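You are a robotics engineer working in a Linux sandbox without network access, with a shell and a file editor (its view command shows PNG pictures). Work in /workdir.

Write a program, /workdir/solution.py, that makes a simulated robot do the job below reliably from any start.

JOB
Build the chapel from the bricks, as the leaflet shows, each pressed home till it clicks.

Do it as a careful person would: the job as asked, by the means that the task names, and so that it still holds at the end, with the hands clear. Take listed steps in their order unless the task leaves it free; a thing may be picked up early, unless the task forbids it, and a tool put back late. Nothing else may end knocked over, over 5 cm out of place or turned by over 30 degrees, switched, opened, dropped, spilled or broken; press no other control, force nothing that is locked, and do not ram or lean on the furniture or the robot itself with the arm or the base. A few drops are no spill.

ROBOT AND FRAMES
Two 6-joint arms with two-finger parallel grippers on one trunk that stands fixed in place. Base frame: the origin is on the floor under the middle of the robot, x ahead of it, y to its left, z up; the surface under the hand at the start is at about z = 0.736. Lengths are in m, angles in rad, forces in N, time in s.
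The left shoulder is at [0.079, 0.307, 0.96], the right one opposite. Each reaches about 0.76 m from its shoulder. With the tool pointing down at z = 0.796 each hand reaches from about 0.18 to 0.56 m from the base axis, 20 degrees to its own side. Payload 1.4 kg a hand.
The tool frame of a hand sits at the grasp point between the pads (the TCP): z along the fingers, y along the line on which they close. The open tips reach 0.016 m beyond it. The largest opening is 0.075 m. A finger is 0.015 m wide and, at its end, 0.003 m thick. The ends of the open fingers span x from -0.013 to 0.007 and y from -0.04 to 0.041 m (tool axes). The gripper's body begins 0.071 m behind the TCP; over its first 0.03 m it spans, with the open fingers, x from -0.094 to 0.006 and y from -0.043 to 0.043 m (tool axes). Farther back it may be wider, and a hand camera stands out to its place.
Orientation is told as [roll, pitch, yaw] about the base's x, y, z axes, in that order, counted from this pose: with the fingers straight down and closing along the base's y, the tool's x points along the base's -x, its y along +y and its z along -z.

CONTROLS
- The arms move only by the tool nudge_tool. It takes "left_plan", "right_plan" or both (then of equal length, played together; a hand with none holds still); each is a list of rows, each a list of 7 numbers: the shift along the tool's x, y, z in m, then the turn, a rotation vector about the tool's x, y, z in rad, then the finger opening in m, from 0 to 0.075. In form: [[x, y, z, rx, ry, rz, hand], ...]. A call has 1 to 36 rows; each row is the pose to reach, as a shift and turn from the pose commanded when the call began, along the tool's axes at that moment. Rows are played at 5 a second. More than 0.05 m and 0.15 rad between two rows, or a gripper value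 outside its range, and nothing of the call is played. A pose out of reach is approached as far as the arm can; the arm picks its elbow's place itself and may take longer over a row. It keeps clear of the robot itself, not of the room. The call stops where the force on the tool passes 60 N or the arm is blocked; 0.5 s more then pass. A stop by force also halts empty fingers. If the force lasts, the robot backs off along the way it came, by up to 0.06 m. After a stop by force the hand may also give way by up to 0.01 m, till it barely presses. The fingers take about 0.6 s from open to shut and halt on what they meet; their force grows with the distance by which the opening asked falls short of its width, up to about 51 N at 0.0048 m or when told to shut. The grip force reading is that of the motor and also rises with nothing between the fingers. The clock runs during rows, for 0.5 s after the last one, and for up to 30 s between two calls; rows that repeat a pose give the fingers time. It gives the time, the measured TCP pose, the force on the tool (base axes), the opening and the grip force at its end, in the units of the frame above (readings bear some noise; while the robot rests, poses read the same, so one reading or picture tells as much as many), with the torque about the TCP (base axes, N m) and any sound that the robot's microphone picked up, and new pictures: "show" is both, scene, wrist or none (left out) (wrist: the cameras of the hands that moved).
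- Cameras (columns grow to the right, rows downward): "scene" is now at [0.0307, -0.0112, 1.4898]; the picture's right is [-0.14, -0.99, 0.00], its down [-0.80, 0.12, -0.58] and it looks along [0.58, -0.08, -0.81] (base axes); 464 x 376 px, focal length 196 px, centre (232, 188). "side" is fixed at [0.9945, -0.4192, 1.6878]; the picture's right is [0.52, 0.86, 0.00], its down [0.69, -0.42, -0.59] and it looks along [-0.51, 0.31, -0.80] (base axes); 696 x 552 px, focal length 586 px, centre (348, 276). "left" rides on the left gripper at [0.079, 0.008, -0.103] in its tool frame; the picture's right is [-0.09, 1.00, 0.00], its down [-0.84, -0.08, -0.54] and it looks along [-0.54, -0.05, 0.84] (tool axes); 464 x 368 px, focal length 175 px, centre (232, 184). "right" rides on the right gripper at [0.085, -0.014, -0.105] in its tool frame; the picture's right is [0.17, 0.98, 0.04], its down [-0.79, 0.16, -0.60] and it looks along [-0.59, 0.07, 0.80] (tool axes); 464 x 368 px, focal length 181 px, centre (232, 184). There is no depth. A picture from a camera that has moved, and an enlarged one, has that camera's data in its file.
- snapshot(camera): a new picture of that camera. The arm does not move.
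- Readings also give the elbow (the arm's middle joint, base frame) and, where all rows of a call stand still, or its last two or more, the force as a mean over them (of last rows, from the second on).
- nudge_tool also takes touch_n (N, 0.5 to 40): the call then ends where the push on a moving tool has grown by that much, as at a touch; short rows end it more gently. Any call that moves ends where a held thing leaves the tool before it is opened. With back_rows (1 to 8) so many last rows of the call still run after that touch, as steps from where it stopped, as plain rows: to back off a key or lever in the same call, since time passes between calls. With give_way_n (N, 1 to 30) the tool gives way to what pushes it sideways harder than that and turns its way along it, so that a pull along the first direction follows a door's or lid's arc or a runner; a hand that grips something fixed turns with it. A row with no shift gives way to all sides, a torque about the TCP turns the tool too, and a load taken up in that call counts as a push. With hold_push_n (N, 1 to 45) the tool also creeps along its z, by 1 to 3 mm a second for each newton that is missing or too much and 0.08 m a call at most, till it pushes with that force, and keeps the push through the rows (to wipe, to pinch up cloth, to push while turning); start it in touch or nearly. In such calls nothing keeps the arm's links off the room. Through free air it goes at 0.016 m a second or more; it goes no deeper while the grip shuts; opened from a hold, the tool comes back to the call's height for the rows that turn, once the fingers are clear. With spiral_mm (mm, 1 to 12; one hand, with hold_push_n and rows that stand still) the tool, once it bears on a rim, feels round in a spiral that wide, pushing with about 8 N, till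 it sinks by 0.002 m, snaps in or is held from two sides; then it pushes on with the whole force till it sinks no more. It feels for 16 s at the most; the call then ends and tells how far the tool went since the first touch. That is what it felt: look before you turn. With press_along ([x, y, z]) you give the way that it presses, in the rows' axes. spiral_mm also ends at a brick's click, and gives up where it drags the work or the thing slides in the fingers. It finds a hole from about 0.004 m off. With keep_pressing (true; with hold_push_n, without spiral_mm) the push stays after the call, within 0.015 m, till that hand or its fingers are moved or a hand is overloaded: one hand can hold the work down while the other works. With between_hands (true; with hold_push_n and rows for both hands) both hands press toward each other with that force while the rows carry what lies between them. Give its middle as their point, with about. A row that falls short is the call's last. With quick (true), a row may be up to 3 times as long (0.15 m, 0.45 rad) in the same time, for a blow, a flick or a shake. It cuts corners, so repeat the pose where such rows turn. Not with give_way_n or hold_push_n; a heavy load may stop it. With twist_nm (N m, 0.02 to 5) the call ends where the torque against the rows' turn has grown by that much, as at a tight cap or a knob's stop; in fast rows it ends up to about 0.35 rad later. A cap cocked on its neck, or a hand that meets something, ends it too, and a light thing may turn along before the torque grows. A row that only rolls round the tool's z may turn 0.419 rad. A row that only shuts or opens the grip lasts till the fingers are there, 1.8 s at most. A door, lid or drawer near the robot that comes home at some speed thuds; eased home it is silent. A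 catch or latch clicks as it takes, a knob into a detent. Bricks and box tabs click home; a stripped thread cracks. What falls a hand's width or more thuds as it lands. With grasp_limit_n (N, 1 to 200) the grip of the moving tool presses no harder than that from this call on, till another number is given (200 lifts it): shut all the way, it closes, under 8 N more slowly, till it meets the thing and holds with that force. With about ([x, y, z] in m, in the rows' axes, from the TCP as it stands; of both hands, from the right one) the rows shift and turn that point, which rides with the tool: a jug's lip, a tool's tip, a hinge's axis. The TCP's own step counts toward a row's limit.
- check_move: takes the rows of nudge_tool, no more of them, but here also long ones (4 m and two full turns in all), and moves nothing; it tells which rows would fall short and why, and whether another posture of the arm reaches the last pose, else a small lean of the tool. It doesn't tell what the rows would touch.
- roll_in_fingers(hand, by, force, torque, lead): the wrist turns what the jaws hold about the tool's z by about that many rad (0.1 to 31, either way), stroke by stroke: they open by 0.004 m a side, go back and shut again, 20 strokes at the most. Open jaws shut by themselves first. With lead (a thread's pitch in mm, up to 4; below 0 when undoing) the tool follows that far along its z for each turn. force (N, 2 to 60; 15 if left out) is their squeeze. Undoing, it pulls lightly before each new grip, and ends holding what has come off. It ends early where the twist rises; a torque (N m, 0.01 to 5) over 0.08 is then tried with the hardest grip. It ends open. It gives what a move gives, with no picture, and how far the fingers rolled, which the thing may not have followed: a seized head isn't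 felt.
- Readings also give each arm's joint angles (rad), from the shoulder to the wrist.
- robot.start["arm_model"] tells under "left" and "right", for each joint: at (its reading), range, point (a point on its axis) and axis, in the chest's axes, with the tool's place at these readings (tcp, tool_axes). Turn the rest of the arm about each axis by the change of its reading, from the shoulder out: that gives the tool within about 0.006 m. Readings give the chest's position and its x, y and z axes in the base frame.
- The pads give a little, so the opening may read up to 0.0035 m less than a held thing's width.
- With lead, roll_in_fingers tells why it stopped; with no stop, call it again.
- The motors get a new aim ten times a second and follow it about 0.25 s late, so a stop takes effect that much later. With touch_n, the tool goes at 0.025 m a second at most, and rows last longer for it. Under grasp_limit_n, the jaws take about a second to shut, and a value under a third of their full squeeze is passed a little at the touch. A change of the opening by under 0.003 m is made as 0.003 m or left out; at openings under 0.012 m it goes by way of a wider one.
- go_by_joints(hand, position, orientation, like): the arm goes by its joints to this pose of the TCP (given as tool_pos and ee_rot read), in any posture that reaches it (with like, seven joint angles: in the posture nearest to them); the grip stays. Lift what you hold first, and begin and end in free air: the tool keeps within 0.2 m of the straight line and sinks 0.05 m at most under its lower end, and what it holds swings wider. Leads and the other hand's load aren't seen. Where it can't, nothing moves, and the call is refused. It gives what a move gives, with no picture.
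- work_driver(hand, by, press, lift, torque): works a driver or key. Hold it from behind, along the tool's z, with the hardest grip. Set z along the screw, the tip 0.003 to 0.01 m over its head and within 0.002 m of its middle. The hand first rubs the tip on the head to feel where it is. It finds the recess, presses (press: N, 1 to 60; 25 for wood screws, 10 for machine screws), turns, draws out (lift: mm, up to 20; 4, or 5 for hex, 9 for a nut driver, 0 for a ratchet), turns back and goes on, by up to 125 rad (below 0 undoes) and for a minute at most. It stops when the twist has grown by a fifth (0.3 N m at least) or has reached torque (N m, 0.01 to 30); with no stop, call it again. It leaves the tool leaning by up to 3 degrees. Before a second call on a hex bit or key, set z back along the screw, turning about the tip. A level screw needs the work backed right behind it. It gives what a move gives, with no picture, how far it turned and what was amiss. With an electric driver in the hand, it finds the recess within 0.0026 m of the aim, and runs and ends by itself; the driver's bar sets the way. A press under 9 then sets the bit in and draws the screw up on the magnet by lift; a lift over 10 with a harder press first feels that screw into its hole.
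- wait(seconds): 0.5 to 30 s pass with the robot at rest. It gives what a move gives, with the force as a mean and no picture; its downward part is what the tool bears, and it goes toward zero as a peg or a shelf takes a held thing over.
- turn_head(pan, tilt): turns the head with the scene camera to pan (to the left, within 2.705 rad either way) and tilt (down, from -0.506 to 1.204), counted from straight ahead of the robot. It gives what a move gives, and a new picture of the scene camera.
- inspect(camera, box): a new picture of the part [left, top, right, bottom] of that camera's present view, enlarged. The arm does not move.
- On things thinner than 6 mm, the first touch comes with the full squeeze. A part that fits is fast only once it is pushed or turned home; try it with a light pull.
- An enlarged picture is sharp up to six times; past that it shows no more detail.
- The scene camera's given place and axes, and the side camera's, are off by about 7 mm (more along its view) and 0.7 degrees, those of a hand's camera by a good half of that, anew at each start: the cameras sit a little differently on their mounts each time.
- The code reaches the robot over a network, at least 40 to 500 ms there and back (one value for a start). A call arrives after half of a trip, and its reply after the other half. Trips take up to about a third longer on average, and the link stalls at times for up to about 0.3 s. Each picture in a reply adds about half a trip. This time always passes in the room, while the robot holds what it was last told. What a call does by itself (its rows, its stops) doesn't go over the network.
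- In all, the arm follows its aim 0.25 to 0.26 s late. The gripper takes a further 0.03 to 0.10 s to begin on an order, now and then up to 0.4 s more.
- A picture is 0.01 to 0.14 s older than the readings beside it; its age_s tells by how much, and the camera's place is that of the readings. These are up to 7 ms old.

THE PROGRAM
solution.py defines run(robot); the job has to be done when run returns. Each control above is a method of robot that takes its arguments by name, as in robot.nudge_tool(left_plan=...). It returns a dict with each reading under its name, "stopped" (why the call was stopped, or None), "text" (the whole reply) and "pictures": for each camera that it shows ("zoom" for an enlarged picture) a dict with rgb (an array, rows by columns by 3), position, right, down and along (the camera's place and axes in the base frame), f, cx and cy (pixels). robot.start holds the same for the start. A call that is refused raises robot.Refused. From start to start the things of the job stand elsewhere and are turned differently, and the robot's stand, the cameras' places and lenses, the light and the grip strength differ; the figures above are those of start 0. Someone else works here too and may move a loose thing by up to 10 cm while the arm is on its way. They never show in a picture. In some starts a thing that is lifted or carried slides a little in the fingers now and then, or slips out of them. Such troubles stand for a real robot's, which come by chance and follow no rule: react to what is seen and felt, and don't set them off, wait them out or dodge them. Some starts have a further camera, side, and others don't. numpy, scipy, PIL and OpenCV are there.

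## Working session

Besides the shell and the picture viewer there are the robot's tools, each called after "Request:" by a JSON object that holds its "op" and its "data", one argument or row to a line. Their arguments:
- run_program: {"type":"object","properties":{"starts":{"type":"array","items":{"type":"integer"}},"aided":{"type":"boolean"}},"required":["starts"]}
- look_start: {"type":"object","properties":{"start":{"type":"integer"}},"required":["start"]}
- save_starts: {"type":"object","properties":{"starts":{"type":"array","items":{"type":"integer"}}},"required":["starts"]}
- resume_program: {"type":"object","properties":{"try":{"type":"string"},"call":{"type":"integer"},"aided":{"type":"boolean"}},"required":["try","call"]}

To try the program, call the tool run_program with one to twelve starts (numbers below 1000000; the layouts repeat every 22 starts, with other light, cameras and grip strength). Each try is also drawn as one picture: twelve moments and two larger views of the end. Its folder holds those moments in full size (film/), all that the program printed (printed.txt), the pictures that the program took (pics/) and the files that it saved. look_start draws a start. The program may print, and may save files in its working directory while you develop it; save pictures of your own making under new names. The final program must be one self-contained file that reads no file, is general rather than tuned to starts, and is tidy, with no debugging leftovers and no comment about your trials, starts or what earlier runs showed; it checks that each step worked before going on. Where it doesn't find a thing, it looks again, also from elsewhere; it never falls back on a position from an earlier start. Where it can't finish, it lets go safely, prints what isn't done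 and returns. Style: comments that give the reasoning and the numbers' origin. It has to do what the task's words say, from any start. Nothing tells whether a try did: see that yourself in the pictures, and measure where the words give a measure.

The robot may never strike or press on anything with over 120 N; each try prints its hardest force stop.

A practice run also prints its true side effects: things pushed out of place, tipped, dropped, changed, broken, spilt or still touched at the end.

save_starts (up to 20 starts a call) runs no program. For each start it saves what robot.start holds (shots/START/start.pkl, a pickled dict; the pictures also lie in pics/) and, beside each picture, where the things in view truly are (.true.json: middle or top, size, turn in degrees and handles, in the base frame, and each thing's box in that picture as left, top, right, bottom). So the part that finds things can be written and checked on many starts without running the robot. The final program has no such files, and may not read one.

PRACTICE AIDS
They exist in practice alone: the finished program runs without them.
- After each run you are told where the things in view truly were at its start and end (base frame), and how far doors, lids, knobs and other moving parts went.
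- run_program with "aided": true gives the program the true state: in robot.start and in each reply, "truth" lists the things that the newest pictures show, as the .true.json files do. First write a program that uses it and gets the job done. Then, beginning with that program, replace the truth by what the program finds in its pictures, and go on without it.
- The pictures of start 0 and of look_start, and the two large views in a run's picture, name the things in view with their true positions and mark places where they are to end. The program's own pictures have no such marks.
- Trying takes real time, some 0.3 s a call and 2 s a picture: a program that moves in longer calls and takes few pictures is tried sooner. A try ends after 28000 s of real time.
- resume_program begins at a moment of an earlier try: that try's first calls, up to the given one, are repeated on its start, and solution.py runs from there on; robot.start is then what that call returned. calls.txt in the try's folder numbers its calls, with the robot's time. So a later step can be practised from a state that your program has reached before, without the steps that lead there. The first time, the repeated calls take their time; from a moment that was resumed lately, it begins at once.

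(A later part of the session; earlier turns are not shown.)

Request:
{"op": "run_program", "data": {
  "starts": [1,3,4,6,8,11,13,16],
  "aided": true
}}

```text
start 1: the program ran to its end; ended at 56 s after 65 calls; force stops 0; side effects: none; picture: runs/006_start1/film.png
truly, at the start (base frame, m): green base plate middle [0.509, -0.04, 0.743], turned -104.0 degrees; beige two-by-two building tile middle [0.457, -0.374, 0.741], turned -55.0 degrees; brown two-by-two brick middle [0.611, -0.481, 0.749], turned 97.0 degrees; grey two-by-three brick middle [0.338, -0.128, 0.749], turned -117.0 degrees; grey two-by-three brick middle [0.251, -0.317, 0.749], turned -172.0 degrees; blue two-by-three brick middle [0.643, 0.113, 0.749], turned -90.0 degrees; brown two-by-two brick middle [0.481, 0.151, 0.749], turned 5.0 degrees; purple two-by-three brick middle [0.552, 0.201, 0.749], turned 122.0 degrees; white two-by-four brick middle [0.677, -0.405, 0.749], turned 94.0 degrees; white two-by-four brick middle [0.449, -0.567, 0.749], turned 66.0 degrees; red two-by-three sloped brick middle [0.704, 0.239, 0.749], turned 92.0 degrees; white two-by-two brick middle [0.512, -0.195, 0.749], turned 151.0 degrees; red two-by-three sloped brick middle [0.371, 0.248, 0.749], turned -67.0 degrees; light blue two-by-two brick middle [0.372, -0.447, 0.749], turned -129.0 degrees; red two-by-two building plate middle [0.345, -0.22, 0.743], turned 52.0 degrees; yellow one-by-two brick middle [0.426, 0.252, 0.749], turned 92.0 degrees
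truly, at the end (base frame, m): green base plate middle [0.509, -0.04, 0.743], turned -104.0 degrees; beige two-by-two building tile middle [0.457, -0.374, 0.741], turned -55.0 degrees; brown two-by-two brick middle [0.611, -0.481, 0.749], turned 97.0 degrees; grey two-by-three brick middle [0.338, -0.128, 0.749], turned -117.0 degrees; grey two-by-three brick middle [0.251, -0.317, 0.749], turned -172.0 degrees; blue two-by-three brick middle [0.643, 0.113, 0.749], turned -90.0 degrees; brown two-by-two brick middle [0.481, 0.151, 0.749], turned 5.0 degrees; purple two-by-three brick middle [0.552, 0.201, 0.749], turned 122.0 degrees; white two-by-four brick middle [0.677, -0.405, 0.749], turned 94.0 degrees; white two-by-four brick middle [0.449, -0.567, 0.749], turned 66.0 degrees; red two-by-three sloped brick middle [0.704, 0.239, 0.749], turned 92.0 degrees; white two-by-two brick middle [0.512, -0.195, 0.749], turned 151.0 degrees; red two-by-three sloped brick middle [0.371, 0.248, 0.749], turned -67.0 degrees; light blue two-by-two brick middle [0.372, -0.447, 0.749], turned -129.0 degrees; red two-by-two building plate middle [0.345, -0.22, 0.743], turned 52.0 degrees; yellow one-by-two brick middle [0.426, 0.252, 0.749], turned 92.0 degrees

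start 3: the program ran to its end; ended at 70 s after 65 calls; force stops 0; side effects: none; picture: runs/006_start3/film.png
truly, at the start (base frame, m): green base plate middle [0.504, -0.147, 0.737], turned 100.0 degrees; beige two-by-two building tile middle [0.352, -0.275, 0.735], turned 59.0 degrees; brown two-by-two brick middle [0.285, 0.169, 0.744], turned 37.0 degrees; grey two-by-three brick middle [0.593, -0.059, 0.744], turned 62.0 degrees; grey two-by-three brick middle [0.434, 0.135, 0.744], turned -106.0 degrees; blue two-by-three brick middle [0.709, 0.135, 0.744], turned -179.0 degrees; brown two-by-two brick middle [0.448, 0.405, 0.744], turned -31.0 degrees; purple two-by-three brick middle [0.432, -0.329, 0.744], turned -154.0 degrees; white two-by-four brick middle [0.571, -0.457, 0.744], turned -67.0 degrees; white two-by-four brick middle [0.602, 0.208, 0.744], turned -74.0 degrees; red two-by-three sloped brick middle [0.376, -0.065, 0.744], turned -166.0 degrees; white two-by-two brick middle [0.467, 0.082, 0.744], turned 117.0 degrees; red two-by-three sloped brick middle [0.319, -0.148, 0.744], turned 38.0 degrees; light blue two-by-two brick middle [0.493, -0.461, 0.744], turned -175.0 degrees; red two-by-two building plate middle [0.606, -0.166, 0.737], turned -85.0 degrees; yellow one-by-two brick middle [0.711, 0.224, 0.744], turned 90.0 degrees
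truly, at the end (base frame, m): green base plate middle [0.504, -0.147, 0.737], turned 100.0 degrees; beige two-by-two building tile middle [0.352, -0.275, 0.735], turned 59.0 degrees; brown two-by-two brick middle [0.285, 0.169, 0.744], turned 37.0 degrees; grey two-by-three brick middle [0.593, -0.059, 0.744], turned 62.0 degrees; grey two-by-three brick middle [0.434, 0.135, 0.744], turned -106.0 degrees; blue two-by-three brick middle [0.709, 0.135, 0.744], turned -179.0 degrees; brown two-by-two brick middle [0.448, 0.405, 0.744], turned -31.0 degrees; purple two-by-three brick middle [0.432, -0.329, 0.744], turned -154.0 degrees; white two-by-four brick middle [0.571, -0.457, 0.744], turned -67.0 degrees; white two-by-four brick middle [0.602, 0.208, 0.744], turned -74.0 degrees; red two-by-three sloped brick middle [0.376, -0.065, 0.744], turned -166.0 degrees; white two-by-two brick middle [0.467, 0.082, 0.744], turned 117.0 degrees; red two-by-three sloped brick middle [0.319, -0.148, 0.744], turned 38.0 degrees; light blue two-by-two brick middle [0.493, -0.461, 0.744], turned -175.0 degrees; red two-by-two building plate middle [0.606, -0.166, 0.737], turned -85.0 degrees; yellow one-by-two brick middle [0.711, 0.224, 0.744], turned 90.0 degrees

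start 4: the program ran to its end; ended at 40 s after 61 calls; force stops 0; side effects: none; picture: runs/006_start4/film.png
truly, at the start (base frame, m): green base plate middle [0.375, 0.171, 0.74], turned 162.0 degrees; beige two-by-two building tile middle [0.684, -0.258, 0.738], turned -47.0 degrees; brown two-by-two brick middle [0.656, -0.099, 0.746], turned -94.0 degrees; grey two-by-three brick middle [0.499, 0.221, 0.746], turned 122.0 degrees; grey two-by-three brick middle [0.587, 0.264, 0.746], turned 76.0 degrees; blue two-by-three brick middle [0.693, 0.511, 0.746], turned -81.0 degrees; brown two-by-two brick middle [0.58, 0.019, 0.746], turned -48.0 degrees; purple two-by-three brick middle [0.685, 0.408, 0.746], turned 63.0 degrees; white two-by-four brick middle [0.515, 0.102, 0.746], turned -150.0 degrees; white two-by-four brick middle [0.513, -0.099, 0.746], turned 118.0 degrees; red two-by-three sloped brick middle [0.623, 0.185, 0.746], turned -11.0 degrees; white two-by-two brick middle [0.418, 0.269, 0.746], turned -155.0 degrees; red two-by-three sloped brick middle [0.237, -0.105, 0.746], turned 40.0 degrees; light blue two-by-two brick middle [0.503, 0.003, 0.746], turned 79.0 degrees; red two-by-two building plate middle [0.577, 0.138, 0.74], turned 88.0 degrees; yellow one-by-two brick middle [0.412, -0.065, 0.746], turned -106.0 degrees
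truly, at the end (base frame, m): green base plate middle [0.375, 0.171, 0.74], turned 162.0 degrees; beige two-by-two building tile middle [0.684, -0.258, 0.738], turned -47.0 degrees; brown two-by-two brick middle [0.656, -0.099, 0.746], turned -94.0 degrees; grey two-by-three brick middle [0.499, 0.221, 0.746], turned 122.0 degrees; grey two-by-three brick middle [0.587, 0.264, 0.746], turned 76.0 degrees; blue two-by-three brick middle [0.693, 0.511, 0.746], turned -81.0 degrees; brown two-by-two brick middle [0.58, 0.019, 0.746], turned -48.0 degrees; purple two-by-three brick middle [0.685, 0.408, 0.746], turned 63.0 degrees; white two-by-four brick middle [0.515, 0.102, 0.746], turned -150.0 degrees; white two-by-four brick middle [0.513, -0.099, 0.746], turned 118.0 degrees; red two-by-three sloped brick middle [0.623, 0.185, 0.746], turned -11.0 degrees; white two-by-two brick middle [0.418, 0.269, 0.746], turned -155.0 degrees; red two-by-three sloped brick middle [0.237, -0.105, 0.746], turned 40.0 degrees; light blue two-by-two brick middle [0.503, 0.003, 0.746], turned 79.0 degrees; red two-by-two building plate middle [0.577, 0.138, 0.74], turned 88.0 degrees; yellow one-by-two brick middle [0.412, -0.065, 0.746], turned -106.0 degrees

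start 6: the program ran to its end; ended at 59 s after 65 calls; force stops 0; side effects: none; picture: runs/006_start6/film.png
truly, at the start (base frame, m): green base plate middle [0.322, -0.058, 0.748], turned -136.0 degrees; beige two-by-two building tile middle [0.594, -0.147, 0.746], turned -73.0 degrees; brown two-by-two brick middle [0.544, -0.005, 0.755], turned 7.0 degrees; grey two-by-three brick middle [0.457, 0.044, 0.755], turned -41.0 degrees; grey two-by-three brick middle [0.484, -0.115, 0.755], turned 1.0 degrees; blue two-by-three brick middle [0.618, 0.398, 0.755], turned -115.0 degrees; brown two-by-two brick middle [0.582, 0.103, 0.755], turned -117.0 degrees; purple two-by-three brick middle [0.656, -0.321, 0.755], turned 70.0 degrees; white two-by-four brick middle [0.343, 0.176, 0.755], turned -12.0 degrees; white two-by-four brick middle [0.455, -0.362, 0.755], turned 41.0 degrees; red two-by-three sloped brick middle [0.421, -0.164, 0.755], turned -37.0 degrees; white two-by-two brick middle [0.542, 0.286, 0.755], turned 90.0 degrees; red two-by-three sloped brick middle [0.215, 0.391, 0.755], turned 178.0 degrees; light blue two-by-two brick middle [0.499, -0.047, 0.755], turned 99.0 degrees; red two-by-two building plate middle [0.522, -0.19, 0.748], turned 71.0 degrees; yellow one-by-two brick middle [0.487, 0.197, 0.755], turned 66.0 degrees
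truly, at the end (base frame, m): green base plate middle [0.322, -0.058, 0.748], turned -136.0 degrees; beige two-by-two building tile middle [0.594, -0.147, 0.746], turned -73.0 degrees; brown two-by-two brick middle [0.544, -0.005, 0.755], turned 7.0 degrees; grey two-by-three brick middle [0.457, 0.044, 0.755], turned -41.0 degrees; grey two-by-three brick middle [0.484, -0.115, 0.755], turned 1.0 degrees; blue two-by-three brick middle [0.618, 0.398, 0.755], turned -115.0 degrees; brown two-by-two brick middle [0.582, 0.103, 0.755], turned -117.0 degrees; purple two-by-three brick middle [0.656, -0.321, 0.755], turned 70.0 degrees; white two-by-four brick middle [0.343, 0.176, 0.755], turned -12.0 degrees; white two-by-four brick middle [0.455, -0.362, 0.755], turned 41.0 degrees; red two-by-three sloped brick middle [0.421, -0.164, 0.755], turned -37.0 degrees; white two-by-two brick middle [0.542, 0.286, 0.755], turned 90.0 degrees; red two-by-three sloped brick middle [0.215, 0.391, 0.755], turned 178.0 degrees; light blue two-by-two brick middle [0.499, -0.047, 0.755], turned 99.0 degrees; red two-by-two building plate middle [0.522, -0.19, 0.748], turned 71.0 degrees; yellow one-by-two brick middle [0.487, 0.197, 0.755], turned 66.0 degrees

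start 8: the program ran to its end; ended at 50 s after 65 calls; force stops 0; side effects: none; picture: runs/006_start8/film.png
truly, at the start (base frame, m): green base plate middle [0.536, -0.143, 0.746], turned 99.0 degrees; beige two-by-two building tile middle [0.438, -0.557, 0.744], turned 35.0 degrees; brown two-by-two brick middle [0.526, -0.32, 0.753], turned -56.0 degrees; grey two-by-three brick middle [0.488, 0.279, 0.753], turned -113.0 degrees; grey two-by-three brick middle [0.781, 0.226, 0.753], turned -56.0 degrees; blue two-by-three brick middle [0.396, -0.48, 0.753], turned -67.0 degrees; brown two-by-two brick middle [0.272, -0.27, 0.753], turned 165.0 degrees; purple two-by-three brick middle [0.709, -0.443, 0.753], turned 27.0 degrees; white two-by-four brick middle [0.659, -0.19, 0.753], turned -166.0 degrees; white two-by-four brick middle [0.319, -0.049, 0.753], turned -171.0 degrees; red two-by-three sloped brick middle [0.623, -0.026, 0.753], turned -86.0 degrees; white two-by-two brick middle [0.471, 0.17, 0.753], turned -59.0 degrees; red two-by-three sloped brick middle [0.536, 0.32, 0.753], turned 155.0 degrees; light blue two-by-two brick middle [0.331, 0.011, 0.753], turned -168.0 degrees; red two-by-two building plate middle [0.646, -0.091, 0.746], turned -110.0 degrees; yellow one-by-two brick middle [0.591, -0.543, 0.753], turned 90.0 degrees
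truly, at the end (base frame, m): green base plate middle [0.536, -0.143, 0.746], turned 99.0 degrees; beige two-by-two building tile middle [0.438, -0.557, 0.744], turned 35.0 degrees; brown two-by-two brick middle [0.526, -0.32, 0.753], turned -56.0 degrees; grey two-by-three brick middle [0.488, 0.279, 0.753], turned -113.0 degrees; grey two-by-three brick middle [0.781, 0.226, 0.753], turned -56.0 degrees; blue two-by-three brick middle [0.396, -0.48, 0.753], turned -67.0 degrees; brown two-by-two brick middle [0.272, -0.27, 0.753], turned 165.0 degrees; purple two-by-three brick middle [0.709, -0.443, 0.753], turned 27.0 degrees; white two-by-four brick middle [0.659, -0.19, 0.753], turned -166.0 degrees; white two-by-four brick middle [0.319, -0.049, 0.753], turned -171.0 degrees; red two-by-three sloped brick middle [0.623, -0.026, 0.753], turned -86.0 degrees; white two-by-two brick middle [0.471, 0.17, 0.753], turned -59.0 degrees; red two-by-three sloped brick middle [0.536, 0.32, 0.753], turned 155.0 degrees; light blue two-by-two brick middle [0.331, 0.011, 0.753], turned -168.0 degrees; red two-by-two building plate middle [0.646, -0.091, 0.746], turned -110.0 degrees; yellow one-by-two brick middle [0.591, -0.543, 0.753], turned 90.0 degrees

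start 11: the program ran to its end; ended at 56 s after 65 calls; force stops 0; side effects: none; picture: runs/006_start11/film.png
truly, at the start (base frame, m): green base plate middle [0.624, -0.023, 0.755], turned 116.0 degrees; beige two-by-two building tile middle [0.415, -0.253, 0.753], turned 74.0 degrees; brown two-by-two brick middle [0.439, -0.376, 0.761], turned -164.0 degrees; grey two-by-three brick middle [0.562, -0.529, 0.761], turned -79.0 degrees; grey two-by-three brick middle [0.308, 0.152, 0.761], turned 107.0 degrees; blue two-by-three brick middle [0.598, -0.263, 0.761], turned 83.0 degrees; brown two-by-two brick middle [0.775, 0.197, 0.761], turned 44.0 degrees; purple two-by-three brick middle [0.791, 0.293, 0.761], turned -162.0 degrees; white two-by-four brick middle [0.448, -0.134, 0.761], turned -137.0 degrees; white two-by-four brick middle [0.402, -0.003, 0.761], turned -158.0 degrees; red two-by-three sloped brick middle [0.688, -0.44, 0.761], turned -95.0 degrees; white two-by-two brick middle [0.582, -0.358, 0.761], turned 173.0 degrees; red two-by-three sloped brick middle [0.382, 0.172, 0.761], turned -170.0 degrees; light blue two-by-two brick middle [0.475, -0.23, 0.761], turned 8.0 degrees; red two-by-two building plate middle [0.68, -0.191, 0.755], turned -24.0 degrees; yellow one-by-two brick middle [0.487, 0.317, 0.761], turned 24.0 degrees
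truly, at the end (base frame, m): green base plate middle [0.624, -0.023, 0.755], turned 116.0 degrees; beige two-by-two building tile middle [0.415, -0.253, 0.753], turned 74.0 degrees; brown two-by-two brick middle [0.439, -0.376, 0.761], turned -164.0 degrees; grey two-by-three brick middle [0.562, -0.529, 0.761], turned -79.0 degrees; grey two-by-three brick middle [0.308, 0.152, 0.761], turned 107.0 degrees; blue two-by-three brick middle [0.598, -0.263, 0.761], turned 83.0 degrees; brown two-by-two brick middle [0.775, 0.197, 0.761], turned 44.0 degrees; purple two-by-three brick middle [0.791, 0.293, 0.761], turned -162.0 degrees; white two-by-four brick middle [0.448, -0.134, 0.761], turned -137.0 degrees; white two-by-four brick middle [0.402, -0.003, 0.761], turned -158.0 degrees; red two-by-three sloped brick middle [0.688, -0.44, 0.761], turned -95.0 degrees; white two-by-two brick middle [0.582, -0.358, 0.761], turned 173.0 degrees; red two-by-three sloped brick middle [0.382, 0.172, 0.761], turned -170.0 degrees; light blue two-by-two brick middle [0.475, -0.23, 0.761], turned 8.0 degrees; red two-by-two building plate middle [0.68, -0.191, 0.755], turned -24.0 degrees; yellow one-by-two brick middle [0.487, 0.317, 0.761], turned 24.0 degrees

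start 13: the program ran to its end; ended at 47 s after 65 calls; force stops 0; side effects: none; picture: runs/006_start13/film.png
truly, at the start (base frame, m): green base plate middle [0.607, 0.058, 0.746], turned -177.0 degrees; beige two-by-two building tile middle [0.358, -0.036, 0.744], turned 91.0 degrees; brown two-by-two brick middle [0.46, -0.12, 0.753], turned -179.0 degrees; grey two-by-three brick middle [0.712, -0.294, 0.753], turned -57.0 degrees; grey two-by-three brick middle [0.398, -0.214, 0.753], turned -117.0 degrees; blue two-by-three brick middle [0.314, 0.367, 0.753], turned 65.0 degrees; brown two-by-two brick middle [0.327, 0.094, 0.753], turned 133.0 degrees; purple two-by-three brick middle [0.63, -0.17, 0.753], turned -134.0 degrees; white two-by-four brick middle [0.497, -0.238, 0.753], turned 41.0 degrees; white two-by-four brick middle [0.651, 0.282, 0.753], turned 163.0 degrees; red two-by-three sloped brick middle [0.546, 0.18, 0.753], turned -11.0 degrees; white two-by-two brick middle [0.668, 0.151, 0.753], turned 153.0 degrees; red two-by-three sloped brick middle [0.464, -0.029, 0.753], turned -147.0 degrees; light blue two-by-two brick middle [0.573, -0.406, 0.753], turned 78.0 degrees; red two-by-two building plate middle [0.235, -0.218, 0.746], turned 42.0 degrees; yellow one-by-two brick middle [0.471, 0.064, 0.753], turned 81.0 degrees
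truly, at the end (base frame, m): green base plate middle [0.607, 0.058, 0.746], turned -177.0 degrees; beige two-by-two building tile middle [0.358, -0.036, 0.744], turned 91.0 degrees; brown two-by-two brick middle [0.46, -0.12, 0.753], turned -179.0 degrees; grey two-by-three brick middle [0.712, -0.294, 0.753], turned -57.0 degrees; grey two-by-three brick middle [0.398, -0.214, 0.753], turned -117.0 degrees; blue two-by-three brick middle [0.314, 0.367, 0.753], turned 65.0 degrees; brown two-by-two brick middle [0.327, 0.094, 0.753], turned 133.0 degrees; purple two-by-three brick middle [0.63, -0.17, 0.753], turned -134.0 degrees; white two-by-four brick middle [0.497, -0.238, 0.753], turned 41.0 degrees; white two-by-four brick middle [0.651, 0.282, 0.753], turned 163.0 degrees; red two-by-three sloped brick middle [0.546, 0.18, 0.753], turned -11.0 degrees; white two-by-two brick middle [0.668, 0.151, 0.753], turned 153.0 degrees; red two-by-three sloped brick middle [0.464, -0.029, 0.753], turned -147.0 degrees; light blue two-by-two brick middle [0.573, -0.406, 0.753], turned 78.0 degrees; red two-by-two building plate middle [0.235, -0.218, 0.746], turned 42.0 degrees; yellow one-by-two brick middle [0.471, 0.064, 0.753], turned 81.0 degrees

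start 16: the program ran to its end; ended at 53 s after 61 calls; force stops 0; side effects: none; picture: runs/006_start16/film.png
truly, at the start (base frame, m): green base plate middle [0.344, -0.069, 0.75], turned -118.0 degrees; beige two-by-two building tile middle [0.411, -0.429, 0.748], turned 11.0 degrees; brown two-by-two brick middle [0.343, -0.379, 0.756], turned -3.0 degrees; grey two-by-three brick middle [0.522, -0.183, 0.756], turned -160.0 degrees; grey two-by-three brick middle [0.447, 0.12, 0.756], turned -123.0 degrees; blue two-by-three brick middle [0.476, 0.006, 0.756], turned -95.0 degrees; brown two-by-two brick middle [0.792, 0.353, 0.756], turned -149.0 degrees; purple two-by-three brick middle [0.548, -0.095, 0.756], turned -122.0 degrees; white two-by-four brick middle [0.335, 0.089, 0.756], turned -108.0 degrees; white two-by-four brick middle [0.661, 0.046, 0.756], turned -76.0 degrees; red two-by-three sloped brick middle [0.552, 0.088, 0.756], turned 83.0 degrees; white two-by-two brick middle [0.506, -0.283, 0.756], turned -140.0 degrees; red two-by-three sloped brick middle [0.564, 0.01, 0.756], turned 86.0 degrees; light blue two-by-two brick middle [0.476, -0.13, 0.756], turned 152.0 degrees; red two-by-two building plate middle [0.438, -0.183, 0.75], turned 68.0 degrees; yellow one-by-two brick middle [0.603, -0.045, 0.756], turned 126.0 degrees
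truly, at the end (base frame, m): green base plate middle [0.344, -0.069, 0.75], turned -118.0 degrees; beige two-by-two building tile middle [0.411, -0.429, 0.748], turned 11.0 degrees; brown two-by-two brick middle [0.343, -0.379, 0.756], turned -3.0 degrees; grey two-by-three brick middle [0.522, -0.183, 0.756], turned -160.0 degrees; grey two-by-three brick middle [0.447, 0.12, 0.756], turned -123.0 degrees; blue two-by-three brick middle [0.476, 0.006, 0.756], turned -95.0 degrees; brown two-by-two brick middle [0.792, 0.353, 0.756], turned -149.0 degrees; purple two-by-three brick middle [0.548, -0.095, 0.756], turned -122.0 degrees; white two-by-four brick middle [0.335, 0.089, 0.756], turned -108.0 degrees; white two-by-four brick middle [0.661, 0.046, 0.756], turned -76.0 degrees; red two-by-three sloped brick middle [0.552, 0.088, 0.756], turned 83.0 degrees; white two-by-two brick middle [0.506, -0.283, 0.756], turned -140.0 degrees; red two-by-three sloped brick middle [0.564, 0.01, 0.756], turned 86.0 degrees; light blue two-by-two brick middle [0.476, -0.13, 0.756], turned 152.0 degrees; red two-by-two building plate middle [0.438, -0.183, 0.75], turned 68.0 degrees; yellow one-by-two brick middle [0.603, -0.045, 0.756], turned 126.0 degrees
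```

```bash
cd /workdir; ls -ld --time-style=full-iso runs/006* | cut -c30-; cat > dev/mont.py <<'E'
import cv2,numpy as np
def mont(ims,n,name='/workdir/tmp/a.png',scale=1,rgb=True):
    H=max(i.shape[0] for i in ims);W=max(i.shape[1] for i in ims)
    ims=[cv2.copyMakeBorder(np.ascontiguousarray(i),0,H-i.shape[0],0,W-i.shape[1],0) for i in ims]
    while len(ims)%n: ims.append(ims[0]*0)
    m=np.vstack([np.hstack(ims[i:i+n]) for i in range(0,len(ims),n)])
    if scale!=1: m=cv2.resize(m,None,fx=scale,fy=scale,interpolation=cv2.INTER_AREA if scale<1 else cv2.INTER_CUBIC)
    cv2.imwrite(name,m[...,::-1] if rgb else m)
E
cat > tmp/v.py <<'E'
import sys,pickle,glob
sys.path.insert(0,'dev')
from mont import *
L=[];W=[]
for d in sorted(glob.glob('runs/006*')):
    log=pickle.load(open(d+'/log.pkl','rb'))
    z=[r['pictures']['zoom'] for n,k,r in log if n=='inspect']
    L+=[z[9]['rgb']]
    W+=[z[i]['rgb'] for i in (10,15,17)]
    if '16' in d: print([(p['f'],p['cx'],p['cy']) for p in z[:8]])
mont(L,4); mont(W,6,'tmp/b.png',0.7)
E
python3 tmp/v.py
```

```text
 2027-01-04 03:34:45.269528016 +0000 runs/006_start1
 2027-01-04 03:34:32.821527491 +0000 runs/006_start11
 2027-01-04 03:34:27.993527287 +0000 runs/006_start13
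 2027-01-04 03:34:30.677527400 +0000 runs/006_start16
 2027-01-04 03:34:54.229528394 +0000 runs/006_start3
 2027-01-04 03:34:35.477527603 +0000 runs/006_start4
 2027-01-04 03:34:36.341527639 +0000 runs/006_start6
 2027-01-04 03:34:42.397527894 +0000 runs/006_start8
[(1000.0, 916.2, 243.0), (1000.0, 460.1, 243.0), (1000.0, 3.9, 243.0), (1000.0, -452.2, 243.0), (1000.0, 916.2, -125.2), (1000.0, 460.1, -125.2), (1000.0, 3.9, -125.2), (1000.0, -452.2, -125.2)]
```

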